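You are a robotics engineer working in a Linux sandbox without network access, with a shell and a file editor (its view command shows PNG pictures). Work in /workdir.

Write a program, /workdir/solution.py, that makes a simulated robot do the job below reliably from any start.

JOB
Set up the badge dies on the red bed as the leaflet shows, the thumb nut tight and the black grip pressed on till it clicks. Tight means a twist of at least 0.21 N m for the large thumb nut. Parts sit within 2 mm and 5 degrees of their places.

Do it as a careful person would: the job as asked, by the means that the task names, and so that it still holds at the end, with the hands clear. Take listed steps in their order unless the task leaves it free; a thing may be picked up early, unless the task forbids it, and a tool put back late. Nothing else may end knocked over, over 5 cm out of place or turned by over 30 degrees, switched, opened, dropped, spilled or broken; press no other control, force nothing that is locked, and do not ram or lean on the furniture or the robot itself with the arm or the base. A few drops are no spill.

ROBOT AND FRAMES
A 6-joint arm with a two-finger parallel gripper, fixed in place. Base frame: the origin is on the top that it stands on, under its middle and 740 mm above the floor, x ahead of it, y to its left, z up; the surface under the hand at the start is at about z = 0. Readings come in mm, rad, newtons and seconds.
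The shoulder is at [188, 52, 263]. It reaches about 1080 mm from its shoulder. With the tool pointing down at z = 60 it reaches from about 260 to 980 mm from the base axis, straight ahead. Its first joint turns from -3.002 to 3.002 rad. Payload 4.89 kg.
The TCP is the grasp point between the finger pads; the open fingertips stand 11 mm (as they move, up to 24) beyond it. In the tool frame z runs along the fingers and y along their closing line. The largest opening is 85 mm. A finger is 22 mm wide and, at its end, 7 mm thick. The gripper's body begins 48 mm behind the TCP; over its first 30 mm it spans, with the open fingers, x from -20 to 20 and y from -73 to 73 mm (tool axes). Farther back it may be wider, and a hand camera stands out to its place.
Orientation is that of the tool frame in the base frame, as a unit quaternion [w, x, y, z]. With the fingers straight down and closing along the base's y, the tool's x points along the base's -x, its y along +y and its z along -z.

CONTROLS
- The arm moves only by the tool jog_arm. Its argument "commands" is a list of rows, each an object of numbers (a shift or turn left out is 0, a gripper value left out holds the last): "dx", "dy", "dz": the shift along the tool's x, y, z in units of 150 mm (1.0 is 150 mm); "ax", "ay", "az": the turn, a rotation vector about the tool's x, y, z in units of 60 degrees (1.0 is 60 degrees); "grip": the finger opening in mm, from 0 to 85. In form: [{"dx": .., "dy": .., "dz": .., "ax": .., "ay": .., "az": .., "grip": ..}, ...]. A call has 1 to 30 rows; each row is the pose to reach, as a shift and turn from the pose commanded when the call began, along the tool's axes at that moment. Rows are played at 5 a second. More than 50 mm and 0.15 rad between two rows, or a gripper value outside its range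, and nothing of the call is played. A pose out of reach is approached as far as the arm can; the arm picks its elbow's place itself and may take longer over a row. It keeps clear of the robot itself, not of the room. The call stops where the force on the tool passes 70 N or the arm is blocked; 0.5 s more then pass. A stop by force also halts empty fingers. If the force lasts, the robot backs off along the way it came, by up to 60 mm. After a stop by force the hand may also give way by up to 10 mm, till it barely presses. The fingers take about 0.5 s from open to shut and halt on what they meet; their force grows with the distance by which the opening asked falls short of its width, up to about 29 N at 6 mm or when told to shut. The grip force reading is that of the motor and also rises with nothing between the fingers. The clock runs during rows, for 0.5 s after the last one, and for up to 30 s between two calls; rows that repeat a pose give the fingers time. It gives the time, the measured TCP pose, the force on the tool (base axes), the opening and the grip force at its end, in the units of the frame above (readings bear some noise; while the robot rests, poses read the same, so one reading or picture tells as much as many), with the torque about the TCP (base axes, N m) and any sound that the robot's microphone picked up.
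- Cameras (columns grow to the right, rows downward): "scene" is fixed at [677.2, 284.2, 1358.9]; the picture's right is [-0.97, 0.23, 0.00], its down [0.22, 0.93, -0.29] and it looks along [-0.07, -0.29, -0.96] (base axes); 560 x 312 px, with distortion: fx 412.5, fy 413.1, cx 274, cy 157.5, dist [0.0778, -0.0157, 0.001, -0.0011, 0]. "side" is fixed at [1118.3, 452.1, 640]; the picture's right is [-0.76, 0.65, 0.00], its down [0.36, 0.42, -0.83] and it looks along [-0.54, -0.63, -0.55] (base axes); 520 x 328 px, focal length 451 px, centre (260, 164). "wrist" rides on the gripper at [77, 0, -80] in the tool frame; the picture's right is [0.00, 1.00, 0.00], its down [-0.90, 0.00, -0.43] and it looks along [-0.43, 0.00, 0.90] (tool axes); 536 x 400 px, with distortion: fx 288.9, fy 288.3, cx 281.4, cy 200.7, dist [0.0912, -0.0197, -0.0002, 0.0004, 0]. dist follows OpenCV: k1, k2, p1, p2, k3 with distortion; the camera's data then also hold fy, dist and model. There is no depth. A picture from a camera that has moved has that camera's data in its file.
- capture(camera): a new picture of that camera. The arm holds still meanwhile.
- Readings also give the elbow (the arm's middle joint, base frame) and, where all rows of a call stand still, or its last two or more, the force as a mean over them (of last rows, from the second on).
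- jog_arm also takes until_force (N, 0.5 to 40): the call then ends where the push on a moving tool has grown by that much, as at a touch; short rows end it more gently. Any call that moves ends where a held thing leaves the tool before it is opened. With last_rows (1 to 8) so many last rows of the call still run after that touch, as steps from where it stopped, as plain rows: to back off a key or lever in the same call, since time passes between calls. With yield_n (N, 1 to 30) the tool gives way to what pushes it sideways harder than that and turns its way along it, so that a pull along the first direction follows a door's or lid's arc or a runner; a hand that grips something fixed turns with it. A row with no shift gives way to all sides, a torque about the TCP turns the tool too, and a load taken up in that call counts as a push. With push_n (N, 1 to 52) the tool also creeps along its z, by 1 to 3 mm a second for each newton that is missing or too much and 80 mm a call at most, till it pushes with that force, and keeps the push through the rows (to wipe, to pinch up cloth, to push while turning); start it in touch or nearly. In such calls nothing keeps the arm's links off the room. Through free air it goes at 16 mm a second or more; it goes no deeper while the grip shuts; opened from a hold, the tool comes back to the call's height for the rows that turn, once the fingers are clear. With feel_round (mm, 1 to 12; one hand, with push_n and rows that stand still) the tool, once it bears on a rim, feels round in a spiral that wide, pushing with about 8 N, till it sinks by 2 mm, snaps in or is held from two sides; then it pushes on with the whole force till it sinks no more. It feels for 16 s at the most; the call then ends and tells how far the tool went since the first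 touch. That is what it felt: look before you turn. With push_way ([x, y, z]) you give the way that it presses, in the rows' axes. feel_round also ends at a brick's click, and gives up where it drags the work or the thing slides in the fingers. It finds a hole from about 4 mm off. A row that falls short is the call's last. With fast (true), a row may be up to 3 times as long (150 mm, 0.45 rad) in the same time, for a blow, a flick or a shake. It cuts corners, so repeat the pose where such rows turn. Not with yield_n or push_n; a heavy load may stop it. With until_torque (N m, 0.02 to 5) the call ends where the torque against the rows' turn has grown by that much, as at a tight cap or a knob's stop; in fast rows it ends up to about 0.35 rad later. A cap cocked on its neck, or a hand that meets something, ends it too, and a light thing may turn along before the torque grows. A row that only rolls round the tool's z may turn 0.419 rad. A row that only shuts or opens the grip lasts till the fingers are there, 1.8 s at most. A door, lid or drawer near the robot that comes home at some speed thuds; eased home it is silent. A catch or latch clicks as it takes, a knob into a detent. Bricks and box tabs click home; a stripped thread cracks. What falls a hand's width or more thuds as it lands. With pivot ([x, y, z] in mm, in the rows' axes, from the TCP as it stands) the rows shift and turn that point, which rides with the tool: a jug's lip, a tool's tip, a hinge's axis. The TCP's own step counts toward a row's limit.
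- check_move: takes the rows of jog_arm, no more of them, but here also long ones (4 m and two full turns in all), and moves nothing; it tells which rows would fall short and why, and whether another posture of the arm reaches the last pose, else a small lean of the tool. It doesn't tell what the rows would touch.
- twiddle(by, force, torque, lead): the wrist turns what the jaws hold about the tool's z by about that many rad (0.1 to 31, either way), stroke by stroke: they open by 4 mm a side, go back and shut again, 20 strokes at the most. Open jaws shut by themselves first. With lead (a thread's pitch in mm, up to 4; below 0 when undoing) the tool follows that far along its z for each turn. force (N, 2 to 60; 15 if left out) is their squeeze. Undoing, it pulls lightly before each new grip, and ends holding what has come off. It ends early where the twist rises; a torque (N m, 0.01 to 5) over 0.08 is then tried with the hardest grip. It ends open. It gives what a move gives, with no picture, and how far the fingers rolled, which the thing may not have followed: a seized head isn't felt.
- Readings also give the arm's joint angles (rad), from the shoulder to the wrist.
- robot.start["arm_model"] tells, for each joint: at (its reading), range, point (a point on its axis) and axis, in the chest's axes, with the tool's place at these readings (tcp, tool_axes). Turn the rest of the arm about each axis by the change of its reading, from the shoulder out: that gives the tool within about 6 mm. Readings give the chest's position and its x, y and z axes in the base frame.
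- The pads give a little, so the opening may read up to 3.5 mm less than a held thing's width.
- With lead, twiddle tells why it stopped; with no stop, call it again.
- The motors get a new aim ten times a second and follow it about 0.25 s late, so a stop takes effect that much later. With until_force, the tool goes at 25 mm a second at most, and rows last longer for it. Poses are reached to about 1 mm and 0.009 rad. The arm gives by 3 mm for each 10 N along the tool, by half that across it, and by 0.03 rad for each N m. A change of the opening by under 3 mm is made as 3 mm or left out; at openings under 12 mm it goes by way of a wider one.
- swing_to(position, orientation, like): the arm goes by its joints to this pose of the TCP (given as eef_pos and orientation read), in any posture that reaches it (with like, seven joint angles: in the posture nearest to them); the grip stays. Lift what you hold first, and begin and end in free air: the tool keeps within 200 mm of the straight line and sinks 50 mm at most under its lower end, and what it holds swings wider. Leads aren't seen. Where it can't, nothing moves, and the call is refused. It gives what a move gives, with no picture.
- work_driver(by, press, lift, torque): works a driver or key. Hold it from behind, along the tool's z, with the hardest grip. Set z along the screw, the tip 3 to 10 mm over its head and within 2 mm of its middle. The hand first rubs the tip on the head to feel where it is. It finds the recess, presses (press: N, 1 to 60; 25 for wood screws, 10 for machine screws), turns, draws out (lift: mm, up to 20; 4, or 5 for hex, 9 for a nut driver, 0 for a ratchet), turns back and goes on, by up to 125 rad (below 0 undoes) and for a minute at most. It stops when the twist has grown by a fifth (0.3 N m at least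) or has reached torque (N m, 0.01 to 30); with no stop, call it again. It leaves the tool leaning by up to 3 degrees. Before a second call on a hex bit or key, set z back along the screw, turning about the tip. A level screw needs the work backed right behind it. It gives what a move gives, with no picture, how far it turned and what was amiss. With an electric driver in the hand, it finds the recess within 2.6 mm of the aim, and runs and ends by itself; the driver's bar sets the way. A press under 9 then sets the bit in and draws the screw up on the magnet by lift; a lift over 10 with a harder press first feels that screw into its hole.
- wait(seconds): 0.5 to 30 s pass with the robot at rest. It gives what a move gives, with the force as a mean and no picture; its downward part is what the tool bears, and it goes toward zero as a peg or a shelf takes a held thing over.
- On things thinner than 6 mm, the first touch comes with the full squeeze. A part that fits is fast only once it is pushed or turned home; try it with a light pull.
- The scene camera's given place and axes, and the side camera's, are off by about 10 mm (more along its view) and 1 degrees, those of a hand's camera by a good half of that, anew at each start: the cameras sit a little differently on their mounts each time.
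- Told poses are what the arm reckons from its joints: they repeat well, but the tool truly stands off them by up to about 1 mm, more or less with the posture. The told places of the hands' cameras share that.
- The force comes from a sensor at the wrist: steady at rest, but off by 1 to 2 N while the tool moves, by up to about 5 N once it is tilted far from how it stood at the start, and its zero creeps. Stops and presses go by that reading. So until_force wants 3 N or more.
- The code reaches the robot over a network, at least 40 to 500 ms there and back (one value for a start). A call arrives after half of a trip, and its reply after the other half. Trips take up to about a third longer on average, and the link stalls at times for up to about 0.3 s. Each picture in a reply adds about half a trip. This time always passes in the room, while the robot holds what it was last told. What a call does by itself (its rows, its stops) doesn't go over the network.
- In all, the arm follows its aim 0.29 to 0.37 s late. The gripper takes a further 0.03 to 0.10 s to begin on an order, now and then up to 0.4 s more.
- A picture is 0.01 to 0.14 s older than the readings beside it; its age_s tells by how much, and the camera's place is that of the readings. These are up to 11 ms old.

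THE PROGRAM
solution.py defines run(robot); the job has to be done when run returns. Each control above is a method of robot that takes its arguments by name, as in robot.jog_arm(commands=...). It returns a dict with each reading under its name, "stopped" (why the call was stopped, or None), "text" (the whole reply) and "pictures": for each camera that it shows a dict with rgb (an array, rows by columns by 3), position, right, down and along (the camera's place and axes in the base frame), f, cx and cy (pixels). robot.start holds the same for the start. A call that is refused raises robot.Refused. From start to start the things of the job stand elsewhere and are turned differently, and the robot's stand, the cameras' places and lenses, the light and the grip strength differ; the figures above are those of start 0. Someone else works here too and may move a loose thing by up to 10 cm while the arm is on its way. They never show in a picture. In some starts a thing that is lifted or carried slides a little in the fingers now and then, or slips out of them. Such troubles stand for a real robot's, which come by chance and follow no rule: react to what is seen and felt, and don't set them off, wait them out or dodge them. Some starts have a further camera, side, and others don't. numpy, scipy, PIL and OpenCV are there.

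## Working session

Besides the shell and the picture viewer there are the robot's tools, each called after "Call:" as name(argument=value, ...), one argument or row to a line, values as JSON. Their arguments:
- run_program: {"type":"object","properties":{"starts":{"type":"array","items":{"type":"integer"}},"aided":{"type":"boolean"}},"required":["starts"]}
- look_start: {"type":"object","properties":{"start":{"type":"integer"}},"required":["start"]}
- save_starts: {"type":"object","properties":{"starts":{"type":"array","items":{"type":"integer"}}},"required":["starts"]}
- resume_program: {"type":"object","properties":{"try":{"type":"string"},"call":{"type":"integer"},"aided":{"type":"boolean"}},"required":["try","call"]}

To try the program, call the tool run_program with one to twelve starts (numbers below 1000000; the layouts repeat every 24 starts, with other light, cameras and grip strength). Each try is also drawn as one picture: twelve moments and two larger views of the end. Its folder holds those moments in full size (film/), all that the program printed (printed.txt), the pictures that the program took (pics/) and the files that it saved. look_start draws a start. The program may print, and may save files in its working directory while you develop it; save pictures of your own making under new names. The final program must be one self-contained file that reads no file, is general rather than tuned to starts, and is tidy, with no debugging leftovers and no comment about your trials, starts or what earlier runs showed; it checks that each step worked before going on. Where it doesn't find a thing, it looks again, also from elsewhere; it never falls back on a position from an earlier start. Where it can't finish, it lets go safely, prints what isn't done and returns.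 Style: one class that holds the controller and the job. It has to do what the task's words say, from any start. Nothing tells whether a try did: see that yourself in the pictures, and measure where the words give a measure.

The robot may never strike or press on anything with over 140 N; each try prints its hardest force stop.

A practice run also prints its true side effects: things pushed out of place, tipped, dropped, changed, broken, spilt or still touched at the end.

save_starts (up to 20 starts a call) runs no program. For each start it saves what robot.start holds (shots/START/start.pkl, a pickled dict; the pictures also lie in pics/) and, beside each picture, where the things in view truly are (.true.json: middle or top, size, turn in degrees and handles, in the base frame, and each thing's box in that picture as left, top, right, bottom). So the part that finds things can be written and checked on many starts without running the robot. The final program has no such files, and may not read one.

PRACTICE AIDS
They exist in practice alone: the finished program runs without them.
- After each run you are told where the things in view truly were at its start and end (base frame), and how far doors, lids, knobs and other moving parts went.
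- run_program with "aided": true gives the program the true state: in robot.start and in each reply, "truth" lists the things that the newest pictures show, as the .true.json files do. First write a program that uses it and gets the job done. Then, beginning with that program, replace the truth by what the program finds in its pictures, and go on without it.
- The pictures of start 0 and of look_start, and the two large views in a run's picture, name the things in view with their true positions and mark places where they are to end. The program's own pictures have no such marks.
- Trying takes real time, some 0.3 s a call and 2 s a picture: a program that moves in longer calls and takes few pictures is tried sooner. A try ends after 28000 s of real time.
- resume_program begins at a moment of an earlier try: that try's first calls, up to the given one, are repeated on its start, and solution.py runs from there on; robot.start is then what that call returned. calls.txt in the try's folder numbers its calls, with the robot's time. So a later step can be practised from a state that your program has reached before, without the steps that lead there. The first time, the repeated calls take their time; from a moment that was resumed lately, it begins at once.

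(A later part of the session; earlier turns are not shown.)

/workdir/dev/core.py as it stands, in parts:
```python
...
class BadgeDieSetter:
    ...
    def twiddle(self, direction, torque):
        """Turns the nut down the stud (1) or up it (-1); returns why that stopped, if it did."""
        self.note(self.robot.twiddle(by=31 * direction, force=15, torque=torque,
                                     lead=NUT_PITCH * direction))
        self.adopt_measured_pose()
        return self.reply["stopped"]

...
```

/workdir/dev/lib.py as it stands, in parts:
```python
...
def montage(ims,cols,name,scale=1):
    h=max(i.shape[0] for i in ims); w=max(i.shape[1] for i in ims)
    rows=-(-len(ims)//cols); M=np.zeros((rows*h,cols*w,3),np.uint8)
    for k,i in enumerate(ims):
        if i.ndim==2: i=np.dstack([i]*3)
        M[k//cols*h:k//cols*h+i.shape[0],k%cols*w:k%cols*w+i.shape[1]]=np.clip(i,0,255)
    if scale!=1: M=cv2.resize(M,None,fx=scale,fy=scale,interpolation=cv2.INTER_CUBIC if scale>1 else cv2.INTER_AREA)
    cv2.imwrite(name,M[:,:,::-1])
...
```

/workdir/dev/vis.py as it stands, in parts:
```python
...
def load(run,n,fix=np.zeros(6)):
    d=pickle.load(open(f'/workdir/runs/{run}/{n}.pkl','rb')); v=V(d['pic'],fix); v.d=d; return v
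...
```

Call:
run_program(
  starts=[3000,3001,3002,3003,3004,3005,3006,3007,3008,3009,3010,3011],
)

```text
start 3000: the program ran to its end; ended at 548 s after 234 calls; force stops 0; side effects: none; picture: runs/047_start3000/film.png
truly, at the start (base frame, mm): die plate middle [503.0, -287.0, 12.0], turned 19.0 degrees; nylon collar middle [701.0, -259.0, 6.0], turned 95.0 degrees; flat die middle [337.0, -214.0, 13.0], turned 134.0 degrees; blue die ring middle [745.0, -93.0, 8.0], turned -92.0 degrees; cupped die middle [832.0, -364.0, 13.0], turned -19.0 degrees; green die ring middle [571.0, -66.0, 8.0], turned 117.0 degrees; large thumb nut middle [836.0, -31.0, 8.0], turned -16.0 degrees; plate grip middle [431.0, -69.0, 13.0], turned 178.0 degrees; leaflet middle [547.0, -479.0, 133.0], turned -177.0 degrees
truly, at the end (base frame, mm): die plate middle [568.0, -159.0, 28.0], turned 179.0 degrees; nylon collar middle [581.0, -159.0, 34.0], turned 108.0 degrees; flat die middle [646.0, -160.0, 41.0], turned 134.0 degrees; blue die ring middle [645.0, -161.0, 42.0], turned -92.0 degrees; cupped die middle [517.0, -157.0, 41.0], turned -19.0 degrees; green die ring middle [517.0, -157.0, 42.0], turned 74.0 degrees; large thumb nut middle [581.0, -159.0, 47.0], turned -57.0 degrees; plate grip middle [474.0, -157.0, 41.0], turned 178.0 degrees; leaflet middle [547.0, -479.0, 133.0], turned -177.0 degrees

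start 3001: the program ran to its end; ended at 605 s after 243 calls; force stops 0; side effects: none; picture: runs/047_start3001/film.png
truly, at the start (base frame, mm): die plate middle [519.0, -380.0, 12.0], turned -15.0 degrees; nylon collar middle [806.0, -172.0, 6.0], turned 33.0 degrees; flat die middle [246.0, -287.0, 13.0], turned 112.0 degrees; blue die ring middle [714.0, -388.0, 8.0], turned 83.0 degrees; cupped die middle [914.0, -231.0, 13.0], turned 115.0 degrees; green die ring middle [324.0, -287.0, 8.0], turned -6.0 degrees; large thumb nut middle [803.0, -92.0, 8.0], turned 171.0 degrees; plate grip middle [250.0, -352.0, 13.0], turned 37.0 degrees
truly, at the end (base frame, mm): die plate middle [537.0, -261.0, 28.0], turned 177.0 degrees; nylon collar middle [552.0, -262.0, 34.0], turned 33.0 degrees; flat die middle [615.0, -266.0, 41.0], turned -159.0 degrees; blue die ring middle [615.0, -266.0, 42.0], turned 83.0 degrees; cupped die middle [487.0, -259.0, 41.0], turned 115.0 degrees; green die ring middle [487.0, -259.0, 42.0], turned -6.0 degrees; large thumb nut middle [552.0, -262.0, 47.0], turned 130.0 degrees; plate grip middle [444.0, -256.0, 41.0], turned 37.0 degrees; leaflet middle [427.0, -567.0, 133.0], turned 176.0 degrees

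start 3002: the program ran to its end; ended at 588 s after 259 calls; force stops 0; side effects: none; picture: runs/047_start3002/film.png
truly, at the start (base frame, mm): die plate middle [456.0, -323.0, 12.0], turned 164.0 degrees; nylon collar middle [880.0, -224.0, 6.0], turned -169.0 degrees; flat die middle [234.0, -240.0, 13.0], turned 118.0 degrees; blue die ring middle [706.0, -286.0, 8.0], turned -104.0 degrees; cupped die middle [704.0, -160.0, 13.0], turned 30.0 degrees; green die ring middle [268.0, -337.0, 8.0], turned 75.0 degrees; large thumb nut middle [773.0, -364.0, 8.0], turned -72.0 degrees; plate grip middle [342.0, -126.0, 13.0], turned 164.0 degrees
truly, at the end (base frame, mm): die plate middle [548.0, -193.0, 28.0], turned 177.0 degrees; nylon collar middle [562.0, -194.0, 34.0], turned -169.0 degrees; flat die middle [626.0, -197.0, 41.0], turned 115.0 degrees; blue die ring middle [626.0, -198.0, 42.0], turned -105.0 degrees; cupped die middle [498.0, -191.0, 41.0], turned 0.0 degrees; green die ring middle [498.0, -191.0, 42.0], turned 71.0 degrees; large thumb nut middle [562.0, -194.0, 47.0], turned -121.0 degrees; plate grip middle [455.0, -188.0, 41.0], turned 165.0 degrees; leaflet middle [470.0, -511.0, 133.0], turned -180.0 degrees

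start 3003: the program ran to its end; ended at 463 s after 218 calls; force stops 0; side effects: none; picture: runs/047_start3003/film.png
truly, at the start (base frame, mm): die plate middle [396.0, -382.0, 12.0], turned -9.0 degrees; nylon collar middle [826.0, -367.0, 6.0], turned -46.0 degrees; flat die middle [493.0, -135.0, 13.0], turned 20.0 degrees; blue die ring middle [607.0, -367.0, 8.0], turned 32.0 degrees; cupped die middle [762.0, -174.0, 13.0], turned -47.0 degrees; green die ring middle [358.0, -171.0, 8.0], turned 59.0 degrees; large thumb nut middle [773.0, -295.0, 8.0], turned 137.0 degrees; plate grip middle [322.0, -309.0, 13.0], turned 124.0 degrees
truly, at the end (base frame, mm): die plate middle [533.0, -258.0, 28.0], turned 175.0 degrees; nylon collar middle [547.0, -259.0, 34.0], turned -46.0 degrees; flat die middle [610.0, -264.0, 41.0], turned 21.0 degrees; blue die ring middle [610.0, -264.0, 42.0], turned 32.0 degrees; cupped die middle [483.0, -253.0, 41.0], turned -47.0 degrees; green die ring middle [482.0, -253.0, 42.0], turned 60.0 degrees; large thumb nut middle [546.0, -259.0, 47.0], turned 91.0 degrees; plate grip middle [439.0, -250.0, 41.0], turned 124.0 degrees; leaflet middle [558.0, -566.0, 133.0], turned 179.0 degrees

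start 3004: the program ran to its end; ended at 587 s after 260 calls; force stops 0; side effects: none; picture: runs/047_start3004/film.png
truly, at the start (base frame, mm): die plate middle [483.0, -293.0, 12.0], turned 156.0 degrees; nylon collar middle [754.0, -100.0, 6.0], turned 83.0 degrees; flat die middle [307.0, -296.0, 13.0], turned 78.0 degrees; blue die ring middle [959.0, -245.0, 8.0], turned -154.0 degrees; cupped die middle [790.0, -193.0, 13.0], turned 84.0 degrees; green die ring middle [488.0, -28.0, 8.0], turned 43.0 degrees; large thumb nut middle [893.0, -120.0, 8.0], turned 27.0 degrees; plate grip middle [200.0, -270.0, 13.0], turned -58.0 degrees; leaflet middle [565.0, -483.0, 133.0], turned -175.0 degrees
truly, at the end (base frame, mm): die plate middle [547.0, -174.0, 28.0], turned -179.0 degrees; nylon collar middle [561.0, -174.0, 34.0], turned 83.0 degrees; flat die middle [625.0, -173.0, 41.0], turned 78.0 degrees; blue die ring middle [624.0, -173.0, 42.0], turned -163.0 degrees; cupped die middle [497.0, -174.0, 41.0], turned 84.0 degrees; green die ring middle [497.0, -175.0, 42.0], turned 44.0 degrees; large thumb nut middle [561.0, -174.0, 47.0], turned -6.0 degrees; plate grip middle [453.0, -175.0, 41.0], turned -29.0 degrees; leaflet middle [565.0, -483.0, 133.0], turned -175.0 degrees

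start 3005: the program ran to its end; ended at 553 s after 231 calls; force stops 0; side effects: none; picture: runs/047_start3005/film.png
truly, at the start (base frame, mm): die plate middle [624.0, -15.0, 12.0], turned -12.0 degrees; nylon collar middle [353.0, -137.0, 6.0], turned 106.0 degrees; flat die middle [882.0, -68.0, 13.0], turned -19.0 degrees; blue die ring middle [546.0, -274.0, 8.0], turned 133.0 degrees; cupped die middle [467.0, 26.0, 13.0], turned -11.0 degrees; green die ring middle [767.0, -266.0, 8.0], turned 0.0 degrees; large thumb nut middle [388.0, -300.0, 8.0], turned -42.0 degrees; plate grip middle [809.0, 15.0, 13.0], turned -161.0 degrees
truly, at the end (base frame, mm): die plate middle [584.0, -126.0, 28.0], turned 2.0 degrees; nylon collar middle [569.0, -126.0, 33.0], turned 107.0 degrees; flat die middle [506.0, -128.0, 41.0], turned -19.0 degrees; blue die ring middle [506.0, -129.0, 42.0], turned 134.0 degrees; cupped die middle [633.0, -125.0, 41.0], turned -10.0 degrees; green die ring middle [634.0, -125.0, 42.0], turned 0.0 degrees; large thumb nut middle [570.0, -126.0, 46.0], turned -85.0 degrees; plate grip middle [677.0, -123.0, 41.0], turned -162.0 degrees; leaflet middle [684.0, 198.0, 133.0], turned 5.0 degrees

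start 3006: the program ran to its end; ended at 622 s after 237 calls; force stops 0; side effects: none; picture: runs/047_start3006/film.png
truly, at the start (base frame, mm): die plate middle [286.0, -721.0, 12.0], turned -99.0 degrees; nylon collar middle [18.0, -381.0, 6.0], turned -154.0 degrees; flat die middle [189.0, -829.0, 13.0], turned -88.0 degrees; blue die ring middle [366.0, -281.0, 8.0], turned 156.0 degrees; cupped die middle [273.0, -391.0, 13.0], turned -14.0 degrees; green die ring middle [106.0, -514.0, 8.0], turned 108.0 degrees; large thumb nut middle [269.0, -287.0, 8.0], turned 33.0 degrees; plate grip middle [49.0, -756.0, 13.0], turned -136.0 degrees
truly, at the end (base frame, mm): die plate middle [187.0, -582.0, 28.0], turned -93.0 degrees; nylon collar middle [188.0, -568.0, 33.0], turned -167.0 degrees; flat die middle [191.0, -505.0, 41.0], turned -72.0 degrees; blue die ring middle [191.0, -505.0, 42.0], turned 163.0 degrees; cupped die middle [184.0, -633.0, 41.0], turned -13.0 degrees; green die ring middle [184.0, -632.0, 42.0], turned 108.0 degrees; large thumb nut middle [187.0, -568.0, 46.0], turned -8.0 degrees; plate grip middle [181.0, -676.0, 41.0], turned -136.0 degrees; leaflet middle [511.0, -536.0, 133.0], turned -94.0 degrees

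start 3007: the program ran to its end; ended at 807 s after 336 calls; force stops 0; side effects: none; picture: runs/047_start3007/film.png
truly, at the start (base frame, mm): die plate middle [492.0, -336.0, 12.0], turned 167.0 degrees; nylon collar middle [670.0, -105.0, 6.0], turned 111.0 degrees; flat die middle [285.0, -392.0, 13.0], turned 131.0 degrees; blue die ring middle [780.0, -281.0, 8.0], turned -91.0 degrees; cupped die middle [846.0, -474.0, 13.0], turned -153.0 degrees; green die ring middle [246.0, -159.0, 8.0], turned -146.0 degrees; large thumb nut middle [659.0, -350.0, 8.0], turned 106.0 degrees; plate grip middle [484.0, -70.0, 13.0], turned 46.0 degrees; leaflet middle [576.0, -545.0, 133.0], turned -178.0 degrees
truly, at the end (base frame, mm): die plate middle [515.0, -214.0, 28.0], turned -179.0 degrees; nylon collar middle [530.0, -214.0, 33.0], turned 103.0 degrees; flat die middle [593.0, -213.0, 41.0], turned 131.0 degrees; blue die ring middle [593.0, -212.0, 42.0], turned -91.0 degrees; cupped die middle [465.0, -216.0, 41.0], turned -138.0 degrees; green die ring middle [464.0, -216.0, 42.0], turned -132.0 degrees; large thumb nut middle [530.0, -214.0, 46.0], turned -129.0 degrees; plate grip middle [421.0, -217.0, 41.0], turned 46.0 degrees; leaflet middle [576.0, -545.0, 133.0], turned -178.0 degrees

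start 3008: the program ran to its end; ended at 449 s after 187 calls; force stops 0; side effects: none; picture: runs/047_start3008/film.png
truly, at the start (base frame, mm): die plate middle [439.0, -81.0, 12.0], turned -160.0 degrees; nylon collar middle [642.0, -246.0, 6.0], turned 64.0 degrees; flat die middle [296.0, -195.0, 13.0], turned 136.0 degrees; blue die ring middle [779.0, -20.0, 8.0], turned 89.0 degrees; cupped die middle [688.0, -178.0, 13.0], turned 124.0 degrees; green die ring middle [380.0, -275.0, 8.0], turned -114.0 degrees; large thumb nut middle [560.0, -253.0, 8.0], turned -6.0 degrees; plate grip middle [476.0, -291.0, 13.0], turned 115.0 degrees; leaflet middle [600.0, -484.0, 133.0], turned -173.0 degrees; bead tube middle [-11.0, -485.0, 37.0], turned 170.0 degrees; paint bottle middle [-23.0, -607.0, 47.0], turned -147.0 degrees
truly, at the end (base frame, mm): die plate middle [507.0, -182.0, 28.0], turned -173.0 degrees; nylon collar middle [521.0, -180.0, 34.0], turned 80.0 degrees; flat die middle [584.0, -172.0, 41.0], turned 106.0 degrees; blue die ring middle [584.0, -172.0, 42.0], turned 89.0 degrees; cupped die middle [458.0, -188.0, 41.0], turned 124.0 degrees; green die ring middle [457.0, -188.0, 42.0], turned -114.0 degrees; large thumb nut middle [522.0, -180.0, 47.0], turned -120.0 degrees; plate grip middle [414.0, -193.0, 41.0], turned 111.0 degrees; leaflet middle [600.0, -484.0, 133.0], turned -173.0 degrees

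start 3009: the program ran to its end; ended at 666 s after 258 calls; force stops 0; side effects: none; picture: runs/047_start3009/film.png
truly, at the start (base frame, mm): die plate middle [646.0, -270.0, 12.0], turned -151.0 degrees; nylon collar middle [894.0, -174.0, 6.0], turned -68.0 degrees; flat die middle [323.0, -189.0, 13.0], turned 172.0 degrees; blue die ring middle [765.0, -142.0, 8.0], turned -97.0 degrees; cupped die middle [898.0, -290.0, 13.0], turned -24.0 degrees; green die ring middle [447.0, -296.0, 8.0], turned -61.0 degrees; large thumb nut middle [1019.0, -44.0, 8.0], turned 10.0 degrees; plate grip middle [345.0, -31.0, 13.0], turned 145.0 degrees
truly, at the end (base frame, mm): die plate middle [576.0, -152.0, 28.0], turned -174.0 degrees; nylon collar middle [589.0, -151.0, 34.0], turned -68.0 degrees; flat die middle [654.0, -145.0, 41.0], turned 175.0 degrees; blue die ring middle [653.0, -145.0, 42.0], turned -97.0 degrees; cupped die middle [526.0, -157.0, 41.0], turned -24.0 degrees; green die ring middle [526.0, -157.0, 42.0], turned -62.0 degrees; large thumb nut middle [590.0, -151.0, 47.0], turned -26.0 degrees; plate grip middle [482.0, -162.0, 41.0], turned 145.0 degrees; leaflet middle [642.0, -453.0, 133.0], turned -174.0 degrees

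start 3010: the program ran to its end; ended at 475 s after 209 calls; force stops 0; side effects: none; picture: runs/047_start3010/film.png
truly, at the start (base frame, mm): die plate middle [639.0, -139.0, 12.0], turned 157.0 degrees; nylon collar middle [688.0, -348.0, 6.0], turned -163.0 degrees; flat die middle [187.0, -429.0, 13.0], turned 120.0 degrees; blue die ring middle [903.0, -225.0, 8.0], turned -3.0 degrees; cupped die middle [935.0, -386.0, 13.0], turned -136.0 degrees; green die ring middle [414.0, -354.0, 8.0], turned 104.0 degrees; large thumb nut middle [799.0, -312.0, 8.0], turned -164.0 degrees; plate grip middle [331.0, -375.0, 13.0], turned 130.0 degrees; bead tube middle [-20.0, -487.0, 37.0], turned 159.0 degrees; paint bottle middle [-54.0, -605.0, 47.0], turned -157.0 degrees
truly, at the end (base frame, mm): die plate middle [546.0, -284.0, 28.0], turned 176.0 degrees; nylon collar middle [560.0, -286.0, 33.0], turned -163.0 degrees; flat die middle [624.0, -290.0, 41.0], turned 120.0 degrees; blue die ring middle [624.0, -290.0, 42.0], turned -3.0 degrees; cupped die middle [496.0, -281.0, 41.0], turned -137.0 degrees; green die ring middle [496.0, -281.0, 42.0], turned 89.0 degrees; large thumb nut middle [560.0, -285.0, 46.0], turned 157.0 degrees; plate grip middle [452.0, -278.0, 41.0], turned 130.0 degrees; leaflet middle [627.0, -562.0, 133.0], turned 179.0 degrees

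start 3011: the program ran to its end; ended at 544 s after 236 calls; force stops 0; side effects: none; picture: runs/047_start3011/film.png
truly, at the start (base frame, mm): die plate middle [360.0, -115.0, 12.0], turned 38.0 degrees; nylon collar middle [581.0, -107.0, 6.0], turned 130.0 degrees; flat die middle [252.0, -267.0, 13.0], turned 21.0 degrees; blue die ring middle [738.0, -318.0, 8.0], turned -96.0 degrees; cupped die middle [762.0, -156.0, 13.0], turned -169.0 degrees; green die ring middle [640.0, -350.0, 8.0], turned -143.0 degrees; large thumb nut middle [930.0, -255.0, 8.0], turned 145.0 degrees; plate grip middle [302.0, -331.0, 13.0], turned 32.0 degrees
truly, at the end (base frame, mm): die plate middle [552.0, -208.0, 28.0], turned 179.0 degrees; nylon collar middle [566.0, -208.0, 33.0], turned 130.0 degrees; flat die middle [630.0, -209.0, 41.0], turned 6.0 degrees; blue die ring middle [629.0, -209.0, 42.0], turned -96.0 degrees; cupped die middle [502.0, -207.0, 41.0], turned -169.0 degrees; green die ring middle [502.0, -208.0, 42.0], turned -142.0 degrees; large thumb nut middle [567.0, -209.0, 46.0], turned 103.0 degrees; plate grip middle [458.0, -206.0, 41.0], turned 33.0 degrees; leaflet middle [539.0, -514.0, 133.0], turned 178.0 degrees
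```

Call:
run_program(
  starts=[3012,3013,3014,3015,3016,3017,3018,3019,3020,3021,3022,3023],
)

```text
start 3012: the program ran to its end; ended at 569 s after 207 calls; force stops 0; side effects: none; picture: runs/048_start3012/film.png
truly, at the start (base frame, mm): die plate middle [792.0, -206.0, 12.0], turned 4.0 degrees; nylon collar middle [537.0, -8.0, 6.0], turned 124.0 degrees; flat die middle [305.0, -248.0, 13.0], turned -122.0 degrees; blue die ring middle [733.0, -12.0, 8.0], turned 166.0 degrees; cupped die middle [925.0, -4.0, 13.0], turned -53.0 degrees; green die ring middle [393.0, -90.0, 8.0], turned 130.0 degrees; large thumb nut middle [476.0, 9.0, 8.0], turned -23.0 degrees; plate grip middle [311.0, -56.0, 13.0], turned -47.0 degrees; leaflet middle [560.0, -401.0, 133.0], turned -175.0 degrees
truly, at the end (base frame, mm): die plate middle [535.0, -133.0, 28.0], turned -178.0 degrees; nylon collar middle [548.0, -134.0, 34.0], turned 124.0 degrees; flat die middle [613.0, -131.0, 41.0], turned -121.0 degrees; blue die ring middle [614.0, -130.0, 42.0], turned 166.0 degrees; cupped die middle [485.0, -135.0, 41.0], turned -53.0 degrees; green die ring middle [485.0, -136.0, 42.0], turned 161.0 degrees; large thumb nut middle [548.0, -133.0, 47.0], turned -61.0 degrees; plate grip middle [441.0, -137.0, 41.0], turned -48.0 degrees; leaflet middle [560.0, -401.0, 133.0], turned -175.0 degrees

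start 3013: the program ran to its end; ended at 527 s after 232 calls; force stops 0; side effects: none; picture: runs/048_start3013/film.png
truly, at the start (base frame, mm): die plate middle [498.0, -247.0, 12.0], turned -20.0 degrees; nylon collar middle [622.0, -37.0, 6.0], turned -19.0 degrees; flat die middle [303.0, -182.0, 13.0], turned -126.0 degrees; blue die ring middle [700.0, -242.0, 8.0], turned 2.0 degrees; cupped die middle [844.0, -104.0, 13.0], turned -173.0 degrees; green die ring middle [413.0, 11.0, 8.0], turned 26.0 degrees; large thumb nut middle [767.0, -9.0, 8.0], turned 172.0 degrees; plate grip middle [269.0, -26.0, 13.0], turned 56.0 degrees; leaflet middle [659.0, -447.0, 133.0], turned -175.0 degrees
truly, at the end (base frame, mm): die plate middle [580.0, -131.0, 28.0], turned -173.0 degrees; nylon collar middle [594.0, -129.0, 34.0], turned -19.0 degrees; flat die middle [657.0, -122.0, 41.0], turned -127.0 degrees; blue die ring middle [657.0, -122.0, 42.0], turned 2.0 degrees; cupped die middle [530.0, -137.0, 41.0], turned -174.0 degrees; green die ring middle [530.0, -137.0, 42.0], turned 24.0 degrees; large thumb nut middle [595.0, -129.0, 47.0], turned 132.0 degrees; plate grip middle [487.0, -142.0, 41.0], turned 57.0 degrees; leaflet middle [659.0, -447.0, 133.0], turned -175.0 degrees

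start 3014: the program ran to its end; ended at 573 s after 222 calls; force stops 0; side effects: none; picture: runs/048_start3014/film.png
truly, at the start (base frame, mm): die plate middle [544.0, -115.0, 12.0], turned 160.0 degrees; nylon collar middle [909.0, -373.0, 6.0], turned 176.0 degrees; flat die middle [192.0, -410.0, 13.0], turned -112.0 degrees; blue die ring middle [745.0, -327.0, 8.0], turned 149.0 degrees; cupped die middle [839.0, -358.0, 13.0], turned -26.0 degrees; green die ring middle [302.0, -337.0, 8.0], turned -16.0 degrees; large thumb nut middle [678.0, -232.0, 8.0], turned 15.0 degrees; plate grip middle [232.0, -228.0, 13.0], turned -50.0 degrees
truly, at the end (base frame, mm): die plate middle [514.0, -273.0, 28.0], turned 175.0 degrees; nylon collar middle [528.0, -275.0, 34.0], turned 176.0 degrees; flat die middle [592.0, -281.0, 41.0], turned -112.0 degrees; blue die ring middle [591.0, -282.0, 42.0], turned 149.0 degrees; cupped die middle [464.0, -269.0, 41.0], turned -26.0 degrees; green die ring middle [464.0, -270.0, 42.0], turned -17.0 degrees; large thumb nut middle [527.0, -275.0, 47.0], turned -28.0 degrees; plate grip middle [420.0, -265.0, 41.0], turned -35.0 degrees; leaflet middle [539.0, -572.0, 133.0], turned 164.0 degrees

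start 3015: the program ran to its end; ended at 445 s after 196 calls; force stops 0; side effects: none; picture: runs/048_start3015/film.png
truly, at the start (base frame, mm): die plate middle [528.0, -318.0, 12.0], turned 3.0 degrees; nylon collar middle [760.0, -215.0, 6.0], turned 133.0 degrees; flat die middle [366.0, -232.0, 13.0], turned 152.0 degrees; blue die ring middle [755.0, 52.0, 8.0], turned 117.0 degrees; cupped die middle [872.0, -165.0, 13.0], turned -70.0 degrees; green die ring middle [513.0, -15.0, 8.0], turned -154.0 degrees; large thumb nut middle [837.0, -294.0, 8.0], turned 0.0 degrees; plate grip middle [563.0, -77.0, 13.0], turned 79.0 degrees; leaflet middle [538.0, -502.0, 133.0], turned -169.0 degrees
truly, at the end (base frame, mm): die plate middle [565.0, -189.0, 28.0], turned -176.0 degrees; nylon collar middle [579.0, -188.0, 34.0], turned 133.0 degrees; flat die middle [642.0, -183.0, 41.0], turned 152.0 degrees; blue die ring middle [642.0, -183.0, 42.0], turned 116.0 degrees; cupped die middle [515.0, -192.0, 41.0], turned -70.0 degrees; green die ring middle [514.0, -192.0, 42.0], turned -154.0 degrees; large thumb nut middle [579.0, -188.0, 47.0], turned -40.0 degrees; plate grip middle [471.0, -196.0, 41.0], turned 79.0 degrees; leaflet middle [538.0, -502.0, 133.0], turned -169.0 degrees

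start 3016: the program ran to its end; ended at 477 s after 200 calls; force stops 0; side effects: none; picture: runs/048_start3016/film.png
truly, at the start (base frame, mm): die plate middle [540.0, -295.0, 12.0], turned -21.0 degrees; nylon collar middle [687.0, -265.0, 6.0], turned 27.0 degrees; flat die middle [216.0, -405.0, 13.0], turned 42.0 degrees; blue die ring middle [772.0, -235.0, 8.0], turned 113.0 degrees; cupped die middle [763.0, -75.0, 13.0], turned -42.0 degrees; green die ring middle [492.0, -52.0, 8.0], turned 176.0 degrees; large thumb nut middle [819.0, -144.0, 8.0], turned 39.0 degrees; plate grip middle [341.0, -209.0, 13.0], turned 167.0 degrees; bead tube middle [10.0, -469.0, 37.0], turned 168.0 degrees; paint bottle middle [-7.0, -591.0, 47.0], turned -149.0 degrees; leaflet middle [584.0, -496.0, 133.0], turned -171.0 degrees
truly, at the end (base frame, mm): die plate middle [539.0, -185.0, 28.0], turned -175.0 degrees; nylon collar middle [553.0, -184.0, 33.0], turned 27.0 degrees; flat die middle [617.0, -179.0, 41.0], turned 42.0 degrees; blue die ring middle [617.0, -179.0, 42.0], turned 112.0 degrees; cupped die middle [490.0, -189.0, 41.0], turned -42.0 degrees; green die ring middle [489.0, -189.0, 42.0], turned 176.0 degrees; large thumb nut middle [554.0, -184.0, 46.0], turned 1.0 degrees; plate grip middle [446.0, -192.0, 41.0], turned 168.0 degrees; leaflet middle [584.0, -496.0, 133.0], turned -171.0 degrees

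start 3017: the program ran to its end; ended at 469 s after 205 calls; force stops 0; side effects: none; picture: runs/048_start3017/film.png
truly, at the start (base frame, mm): die plate middle [585.0, -341.0, 12.0], turned -146.0 degrees; nylon collar middle [770.0, -467.0, 6.0], turned 166.0 degrees; flat die middle [231.0, -269.0, 13.0], turned 23.0 degrees; blue die ring middle [864.0, -224.0, 8.0], turned -83.0 degrees; cupped die middle [901.0, -347.0, 13.0], turned 117.0 degrees; green die ring middle [263.0, -363.0, 8.0], turned 105.0 degrees; large thumb nut middle [683.0, -117.0, 8.0], turned -103.0 degrees; plate grip middle [325.0, -229.0, 13.0], turned 156.0 degrees; leaflet middle [504.0, -544.0, 133.0], turned 179.0 degrees
truly, at the end (base frame, mm): die plate middle [510.0, -244.0, 28.0], turned 180.0 degrees; nylon collar middle [524.0, -244.0, 33.0], turned -178.0 degrees; flat die middle [587.0, -245.0, 41.0], turned 8.0 degrees; blue die ring middle [587.0, -245.0, 42.0], turned -82.0 degrees; cupped die middle [460.0, -243.0, 41.0], turned 117.0 degrees; green die ring middle [460.0, -244.0, 42.0], turned 105.0 degrees; large thumb nut middle [524.0, -243.0, 46.0], turned -146.0 degrees; plate grip middle [416.0, -243.0, 41.0], turned 155.0 degrees; leaflet middle [504.0, -544.0, 133.0], turned 179.0 degrees

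start 3018: the program ran to its end; ended at 507 s after 219 calls; force stops 0; side effects: none; picture: runs/048_start3018/film.png
truly, at the start (base frame, mm): die plate middle [405.0, -337.0, 12.0], turned 180.0 degrees; nylon collar middle [940.0, -239.0, 6.0], turned -8.0 degrees; flat die middle [440.0, -55.0, 13.0], turned 166.0 degrees; blue die ring middle [717.0, -273.0, 8.0], turned 124.0 degrees; cupped die middle [593.0, -26.0, 13.0], turned -16.0 degrees; green die ring middle [581.0, -275.0, 8.0], turned -138.0 degrees; large thumb nut middle [832.0, -282.0, 8.0], turned -142.0 degrees; plate grip middle [254.0, -199.0, 13.0], turned 169.0 degrees; leaflet middle [583.0, -482.0, 133.0], turned -172.0 degrees
truly, at the end (base frame, mm): die plate middle [577.0, -165.0, 28.0], turned -174.0 degrees; nylon collar middle [591.0, -164.0, 34.0], turned -9.0 degrees; flat die middle [654.0, -157.0, 41.0], turned 165.0 degrees; blue die ring middle [654.0, -158.0, 42.0], turned 124.0 degrees; cupped die middle [527.0, -171.0, 41.0], turned -16.0 degrees; green die ring middle [526.0, -171.0, 42.0], turned -138.0 degrees; large thumb nut middle [591.0, -164.0, 47.0], turned 177.0 degrees; plate grip middle [483.0, -175.0, 41.0], turned -177.0 degrees; leaflet middle [583.0, -482.0, 133.0], turned -172.0 degrees

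start 3019: the program ran to its end; ended at 477 s after 205 calls; force stops 0; side effects: none; picture: runs/048_start3019/film.png
truly, at the start (base frame, mm): die plate middle [649.0, -365.0, 12.0], turned 173.0 degrees; nylon collar middle [821.0, -309.0, 6.0], turned -107.0 degrees; flat die middle [259.0, -398.0, 13.0], turned 4.0 degrees; blue die ring middle [933.0, -390.0, 8.0], turned 5.0 degrees; cupped die middle [834.0, -143.0, 13.0], turned 117.0 degrees; green die ring middle [302.0, -330.0, 8.0], turned -15.0 degrees; large thumb nut middle [692.0, -293.0, 8.0], turned 39.0 degrees; plate grip middle [443.0, -334.0, 13.0], turned 11.0 degrees
truly, at the end (base frame, mm): die plate middle [527.0, -246.0, 28.0], turned 177.0 degrees; nylon collar middle [542.0, -246.0, 34.0], turned -108.0 degrees; flat die middle [605.0, -250.0, 41.0], turned 4.0 degrees; blue die ring middle [605.0, -251.0, 42.0], turned 20.0 degrees; cupped die middle [477.0, -243.0, 41.0], turned 116.0 degrees; green die ring middle [477.0, -243.0, 42.0], turned -16.0 degrees; large thumb nut middle [542.0, -246.0, 47.0], turned -2.0 degrees; plate grip middle [433.0, -240.0, 41.0], turned 11.0 degrees; leaflet middle [551.0, -506.0, 133.0], turned 176.0 degrees

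start 3020: the program ran to its end; ended at 481 s after 207 calls; force stops 0; side effects: none; picture: runs/048_start3020/film.png
truly, at the start (base frame, mm): die plate middle [597.0, -50.0, 12.0], turned 43.0 degrees; nylon collar middle [535.0, -336.0, 6.0], turned -173.0 degrees; flat die middle [599.0, -333.0, 13.0], turned 110.0 degrees; blue die ring middle [971.0, -262.0, 8.0], turned -152.0 degrees; cupped die middle [878.0, -347.0, 13.0], turned 35.0 degrees; green die ring middle [445.0, -100.0, 8.0], turned 92.0 degrees; large thumb nut middle [806.0, -165.0, 8.0], turned -160.0 degrees; plate grip middle [294.0, -291.0, 13.0], turned -82.0 degrees; leaflet middle [530.0, -517.0, 133.0], turned 173.0 degrees
truly, at the end (base frame, mm): die plate middle [561.0, -222.0, 28.0], turned -177.0 degrees; nylon collar middle [574.0, -222.0, 34.0], turned -173.0 degrees; flat die middle [638.0, -219.0, 41.0], turned 110.0 degrees; blue die ring middle [638.0, -220.0, 42.0], turned -122.0 degrees; cupped die middle [510.0, -225.0, 41.0], turned 35.0 degrees; green die ring middle [510.0, -225.0, 42.0], turned 92.0 degrees; large thumb nut middle [574.0, -223.0, 47.0], turned 159.0 degrees; plate grip middle [467.0, -227.0, 41.0], turned -81.0 degrees; leaflet middle [530.0, -517.0, 133.0], turned 173.0 degrees

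start 3021: the program ran to its end; ended at 594 s after 257 calls; force stops 0; side effects: none; picture: runs/048_start3021/film.png
truly, at the start (base frame, mm): die plate middle [572.0, -76.0, 12.0], turned 11.0 degrees; nylon collar middle [974.0, -151.0, 6.0], turned -167.0 degrees; flat die middle [363.0, -282.0, 13.0], turned 168.0 degrees; blue die ring middle [589.0, -287.0, 8.0], turned -124.0 degrees; cupped die middle [750.0, -262.0, 13.0], turned 13.0 degrees; green die ring middle [272.0, -265.0, 8.0], turned -158.0 degrees; large thumb nut middle [771.0, -64.0, 8.0], turned 23.0 degrees; plate grip middle [446.0, -305.0, 13.0], turned -28.0 degrees
truly, at the end (base frame, mm): die plate middle [520.0, -178.0, 28.0], turned -176.0 degrees; nylon collar middle [534.0, -178.0, 33.0], turned -167.0 degrees; flat die middle [598.0, -172.0, 41.0], turned 168.0 degrees; blue die ring middle [598.0, -172.0, 42.0], turned -124.0 degrees; cupped die middle [471.0, -182.0, 41.0], turned 13.0 degrees; green die ring middle [470.0, -182.0, 42.0], turned -173.0 degrees; large thumb nut middle [534.0, -178.0, 46.0], turned -113.0 degrees; plate grip middle [427.0, -185.0, 41.0], turned -28.0 degrees; leaflet middle [563.0, -499.0, 133.0], turned -172.0 degrees

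start 3022: the program ran to its end; ended at 486 s after 216 calls; force stops 0; side effects: none; picture: runs/048_start3022/film.png
truly, at the start (base frame, mm): die plate middle [601.0, -43.0, 12.0], turned 8.0 degrees; nylon collar middle [796.0, -282.0, 6.0], turned -57.0 degrees; flat die middle [301.0, -275.0, 13.0], turned 140.0 degrees; blue die ring middle [611.0, -145.0, 8.0], turned -114.0 degrees; cupped die middle [561.0, -346.0, 13.0], turned 128.0 degrees; green die ring middle [376.0, -365.0, 8.0], turned -60.0 degrees; large thumb nut middle [799.0, -210.0, 8.0], turned 155.0 degrees; plate grip middle [380.0, -77.0, 13.0], turned 106.0 degrees; leaflet middle [630.0, -549.0, 133.0], turned -177.0 degrees
truly, at the end (base frame, mm): die plate middle [540.0, -243.0, 28.0], turned 180.0 degrees; nylon collar middle [554.0, -244.0, 34.0], turned -57.0 degrees; flat die middle [618.0, -244.0, 41.0], turned 136.0 degrees; blue die ring middle [617.0, -244.0, 42.0], turned -114.0 degrees; cupped die middle [490.0, -243.0, 41.0], turned 128.0 degrees; green die ring middle [489.0, -243.0, 42.0], turned -60.0 degrees; large thumb nut middle [554.0, -243.0, 47.0], turned 114.0 degrees; plate grip middle [446.0, -243.0, 41.0], turned 106.0 degrees; leaflet middle [630.0, -549.0, 133.0], turned -177.0 degrees

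start 3023: the program ran to its end; ended at 436 s after 192 calls; force stops 0; side effects: none; picture: runs/048_start3023/film.png
truly, at the start (base frame, mm): die plate middle [672.0, -249.0, 12.0], turned -145.0 degrees; nylon collar middle [807.0, -188.0, 6.0], turned 3.0 degrees; flat die middle [173.0, -290.0, 13.0], turned -148.0 degrees; blue die ring middle [707.0, 41.0, 8.0], turned -72.0 degrees; cupped die middle [941.0, -107.0, 13.0], turned 99.0 degrees; green die ring middle [454.0, -310.0, 8.0], turned 85.0 degrees; large thumb nut middle [864.0, -299.0, 8.0], turned 171.0 degrees; plate grip middle [333.0, -290.0, 13.0], turned -58.0 degrees
truly, at the end (base frame, mm): die plate middle [555.0, -181.0, 28.0], turned -173.0 degrees; nylon collar middle [568.0, -180.0, 33.0], turned 3.0 degrees; flat die middle [632.0, -173.0, 41.0], turned 167.0 degrees; blue die ring middle [632.0, -173.0, 42.0], turned -72.0 degrees; cupped die middle [505.0, -187.0, 41.0], turned 100.0 degrees; green die ring middle [505.0, -187.0, 42.0], turned 85.0 degrees; large thumb nut middle [568.0, -180.0, 46.0], turned 130.0 degrees; plate grip middle [462.0, -192.0, 41.0], turned -58.0 degrees; leaflet middle [598.0, -492.0, 133.0], turned -175.0 degrees
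```

```bash
cd /workdir; ls runs/047_start3007/pics | head -5; python3 - <<'E'
import glob,json,numpy as np
for r in sorted(glob.glob('runs/04[78]_start*')):
    z=[round(json.load(open(f))['position'][2]) for f in sorted(glob.glob(r+'/pics/*wrist*.json'))]
    # four pictures in a row from the height used round a fallen part
    n=0;i=10
    while i<len(z)-3:
        if all(abs(v-200)<4 for v in z[i:i+3]) or all(abs(v-290)<4 for v in z[i:i+3]): n+=1;i+=4
        else: i+=1
    print(r[-4:],'printed',repr(open(r+'/printed.txt').read()),'pics',len(z),'high looks',sum(v>295 for v in z[10:]),'fallen looks',n,'twiddles',open(r+'/calls.txt').read().count('twiddle'))
E
```

```text
000_scene.json
000_scene.png
000_side.json
000_side.png
000_wrist.json
3000 printed '' pics 73 high looks 1 fallen looks 1 twiddles 2
3001 printed '' pics 78 high looks 5 fallen looks 1 twiddles 2
3002 printed '' pics 81 high looks 2 fallen looks 2 twiddles 2
3003 printed '' pics 67 high looks 0 fallen looks 0 twiddles 2
3004 printed '' pics 83 high looks 2 fallen looks 2 twiddles 2
3005 printed '' pics 72 high looks 1 fallen looks 1 twiddles 2
3006 printed '' pics 74 high looks 1 fallen looks 1 twiddles 2
3007 printed '' pics 103 high looks 9 fallen looks 4 twiddles 3
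3008 printed '' pics 60 high looks 0 fallen looks 0 twiddles 2
3009 printed '' pics 78 high looks 1 fallen looks 1 twiddles 2
3010 printed '' pics 63 high looks 0 fallen looks 0 twiddles 2
3011 printed '' pics 74 high looks 6 fallen looks 0 twiddles 2
3012 printed '' pics 66 high looks 0 fallen looks 0 twiddles 2
3013 printed '' pics 68 high looks 1 fallen looks 0 twiddles 2
3014 printed '' pics 66 high looks 0 fallen looks 0 twiddles 2
3015 printed '' pics 62 high looks 2 fallen looks 0 twiddles 2
3016 printed '' pics 60 high looks 0 fallen looks 0 twiddles 2
3017 printed '' pics 65 high looks 1 fallen looks 0 twiddles 2
3018 printed '' pics 69 high looks 0 fallen looks 0 twiddles 2
3019 printed '' pics 63 high looks 0 fallen looks 0 twiddles 2
3020 printed '' pics 63 high looks 0 fallen looks 0 twiddles 2
3021 printed '' pics 83 high looks 2 fallen looks 2 twiddles 2
3022 printed '' pics 64 high looks 0 fallen looks 0 twiddles 2
3023 printed '' pics 60 high looks 0 fallen looks 0 twiddles 2
```

View /workdir/runs/047_start3007/film.png

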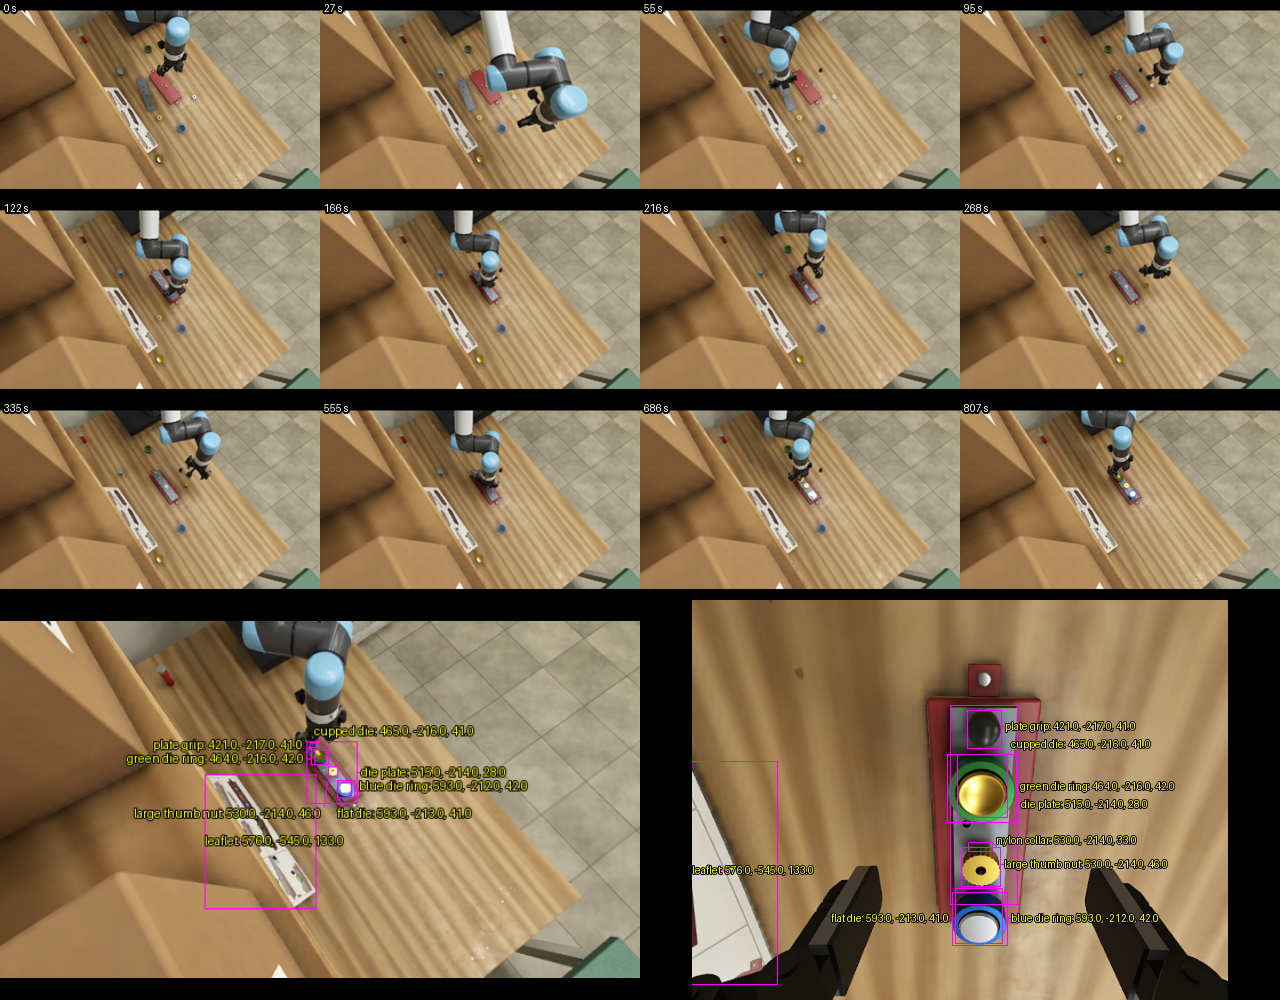

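```bash
cd /workdir; grep -n -B14 -A14 -m1 twiddle runs/047_start3007/calls.txt | cut -d- -f2- | tr '\n' ';'; echo; awk '/capture/{n++} /twiddle/{print n; exit}' runs/047_start3007/calls.txt; ls runs/047_start3007/pics/*wrist.png | sed -n 20,40p | xargs -n1 basename | tr '\n' ' '; cd dev; python3 - <<'E'
from lib import *
fs=sorted(glob.glob('../runs/047_start3007/pics/*wrist.png'))
n=0
for l in open('../runs/047_start3007/calls.txt'):
    if 'twiddle' in l: break
    n+='capture' in l
ims=[]
for f in fs[n-3:n+6]:
    im=cv2.imread(f)[:,:,::-1].copy(); cv2.putText(im,f[-13:-10],(5,25),0,0.9,(255,255,0),2); ims.append(im)
montage(ims,3,'a.png',0.9)
E
```

```text
68 124.9 s capture;69 128.1 s jog_arm;70 128.1 s capture;71 131.0 s jog_arm;72 131.0 s capture;73 132.3 s jog_arm;74 134.5 s jog_arm;75 136.4 s jog_arm;76 136.5 s capture;77 140.3 s jog_arm;78 140.4 s capture;79 141.8 s jog_arm;80 143.6 s jog_arm;81 145.0 s jog_arm;82:82 166.1 s twiddle;83 167.3 s jog_arm;84 168.6 s jog_arm;85 171.1 s jog_arm;86 171.2 s capture;87 173.5 s jog_arm;88 173.5 s capture;89 176.6 s jog_arm;90 176.7 s capture;91 181.8 s jog_arm;92 181.8 s capture;93 182.9 s jog_arm;94 187.5 s jog_arm;95 187.6 s capture;96 191.2 s jog_arm;
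29
063_wrist.png 065_wrist.png 070_wrist.png 073_wrist.png 081_wrist.png 084_wrist.png 086_wrist.png 088_wrist.png 091_wrist.png 096_wrist.png 098_wrist.png 108_wrist.png 110_wrist.png 113_wrist.png 115_wrist.png 119_wrist.png 121_wrist.png 123_wrist.png 127_wrist.png 131_wrist.png 146_wrist.png 
```

View /workdir/dev/a.png

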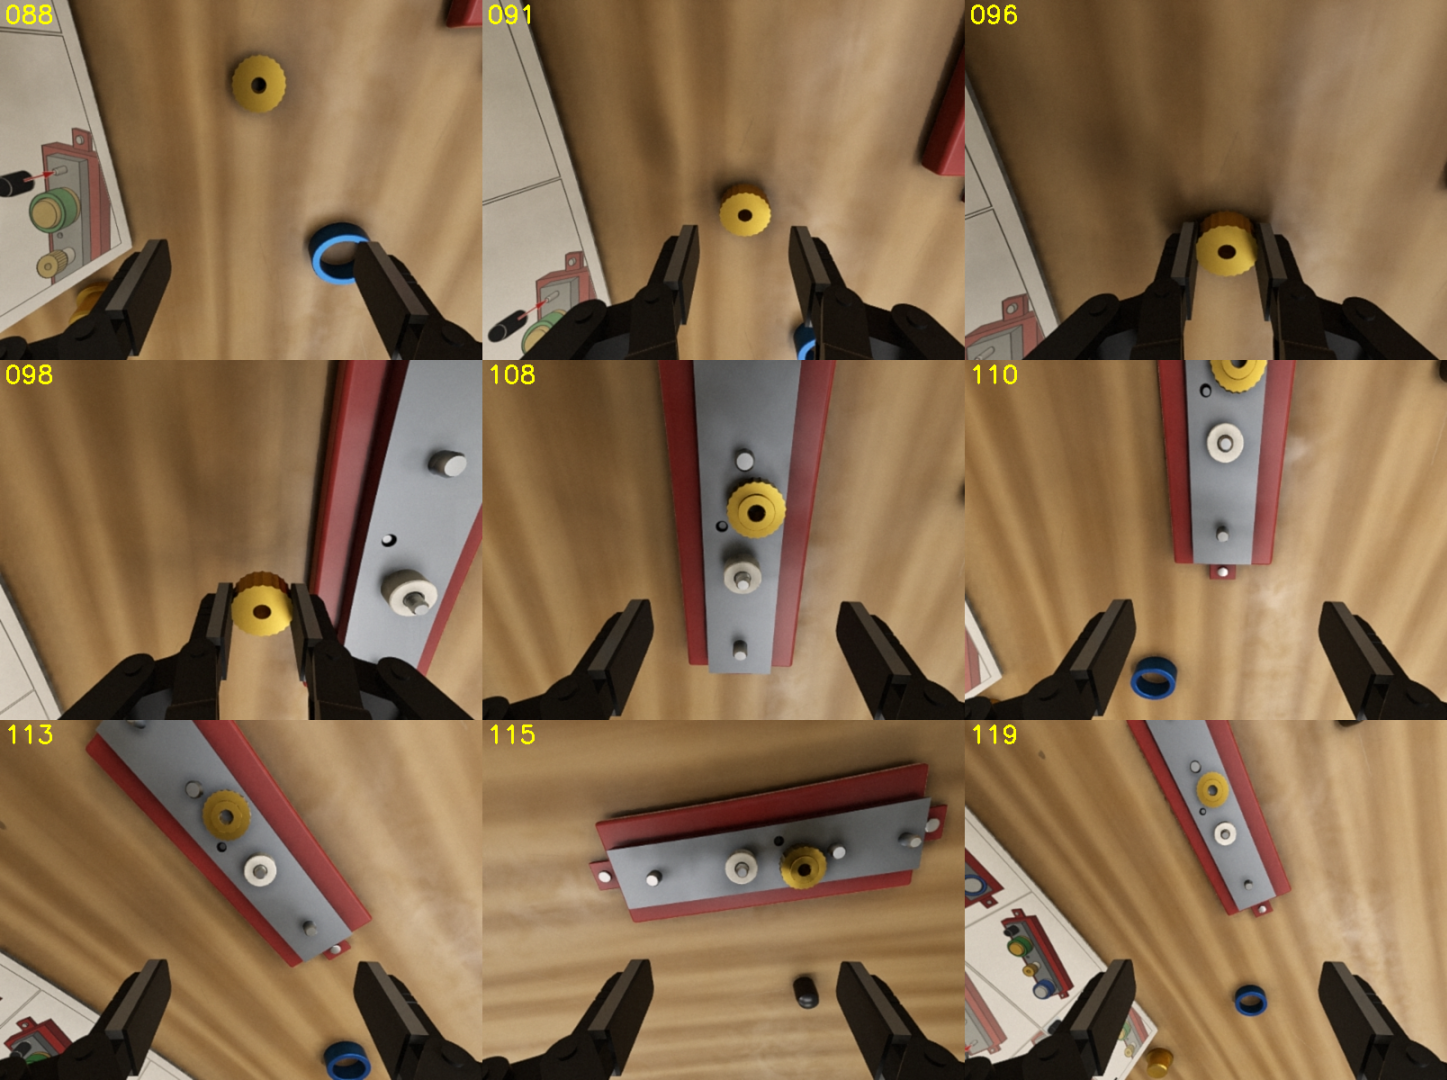

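```bash
cd /workdir; cat > solution.py <<'E'
def run(robot):
    s=robot.start
    print({k:s[k] for k in ('eef_pos','orientation','contact_force','ft_torque','finger_gap','stopped')})
    o=robot.capture(camera='wrist')
    for t in o['truth']:
        if t['name'] in ('large thumb nut','nylon collar'): print(t)
    o=robot.twiddle(by=31,force=15,torque=0.3,lead=1.25); print(o['text'])
    o=robot.capture(camera='wrist')
    for t in o['truth']:
        if t['name'] in ('large thumb nut','nylon collar'): print(t)
E
```

```text
(no output)
```

Call:
resume_program(
  try="047_start3007",
  call=81,
  aided=true,
)

```text
start 3007: the program ran to its end; ended at 167 s after 3 calls; force stops 0; side effects: none; picture: runs/049_start3007/film.png
truly, at the start (base frame, mm): die plate middle [492.0, -336.0, 12.0], turned 167.0 degrees; nylon collar middle [670.0, -105.0, 6.0], turned 111.0 degrees; flat die middle [285.0, -392.0, 13.0], turned 131.0 degrees; blue die ring middle [780.0, -281.0, 8.0], turned -91.0 degrees; cupped die middle [846.0, -474.0, 13.0], turned -153.0 degrees; green die ring middle [246.0, -159.0, 8.0], turned -146.0 degrees; large thumb nut middle [659.0, -350.0, 8.0], turned 106.0 degrees; plate grip middle [484.0, -70.0, 13.0], turned 46.0 degrees; leaflet middle [576.0, -545.0, 133.0], turned -178.0 degrees
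truly, at the end (base frame, mm): die plate middle [515.0, -214.0, 28.0], turned -179.0 degrees; nylon collar middle [530.0, -214.0, 34.0], turned 104.0 degrees; flat die middle [285.0, -392.0, 13.0], turned 131.0 degrees; blue die ring middle [780.0, -281.0, 8.0], turned -91.0 degrees; cupped die middle [846.0, -474.0, 13.0], turned -153.0 degrees; green die ring middle [246.0, -159.0, 8.0], turned -146.0 degrees; large thumb nut middle [488.0, -209.0, 36.0], turned -110.0 degrees; plate grip middle [484.0, -70.0, 13.0], turned 46.0 degrees; leaflet middle [576.0, -545.0, 133.0], turned -178.0 degrees
{'eef_pos': [528.4, -214.1, 73.3], 'orientation': [0.001, -0.015, 1.0, 0.001], 'contact_force': [0.3, 0.1, 0.0], 'ft_torque': [-0.02, 0.03, 0.03], 'finger_gap': 28.8, 'stopped': "stopped in row 4: the force on the tool changed by as much as was asked; the commanded pose now lies on the row's line, as far along as the tool got"}
{'name': 'nylon collar', 'centre': [529.0, -214.0, 34.0], 'size': [22.0, 22.0, 11.0], 'yaw': 111.0, 'tilt': 0, 'foot_top_z': [28.0, 39.0]}
{'name': 'large thumb nut', 'centre': [531.0, -214.0, 54.0], 'size': [30.0, 30.0, 15.0], 'yaw': 107.0, 'tilt': 5, 'foot_top_z': [45.0, 63.0]}
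time: 166.5
eef_pos: [528.5, -213.8, 70.0]
orientation: [0.0, 0.071, 0.997, 0.0]
contact_force: [0.3, -0.1, 0.6]
mean force: [0.35, 0.18, 0.36]
ft_torque: [0.0, 0.06, 0.02]
finger_gap: 0.0
grasp_force: 27.3
joint angles: [-0.691, 0.459, 0.0, 2.121, 2.581, 1.571, -0.548]
elbow: [210.0, -115.0, 644.1]
chest position: [-0.0, -0.1, 263.0]
chest axes: [[1.0, 0.0, 0.0], [0.0, 1.0, 0.0], [0.0, 0.0, 1.0]]
fingers rolled: 3.316
strokes: 2
stopped: the grip shut on nothing
{'name': 'nylon collar', 'centre': [530.0, -214.0, 34.0], 'size': [22.0, 22.0, 11.0], 'yaw': 104.0, 'tilt': 0, 'foot_top_z': [28.0, 39.0]}
{'name': 'large thumb nut', 'centre': [488.0, -209.0, 36.0], 'size': [30.0, 30.0, 15.0], 'yaw': -110.0, 'tilt': 180, 'foot_top_z': [28.0, 43.0]}
```

```bash
cd /workdir; cat > solution.py <<'E'
def run(robot):
    s=robot.start
    print({k:s[k] for k in ('eef_pos','orientation','finger_gap')})
    o=robot.capture(camera='wrist')
    for t in o['truth']:
        if t['name'] in ('large thumb nut',): print(t)
E
```

```text
(no output)
```

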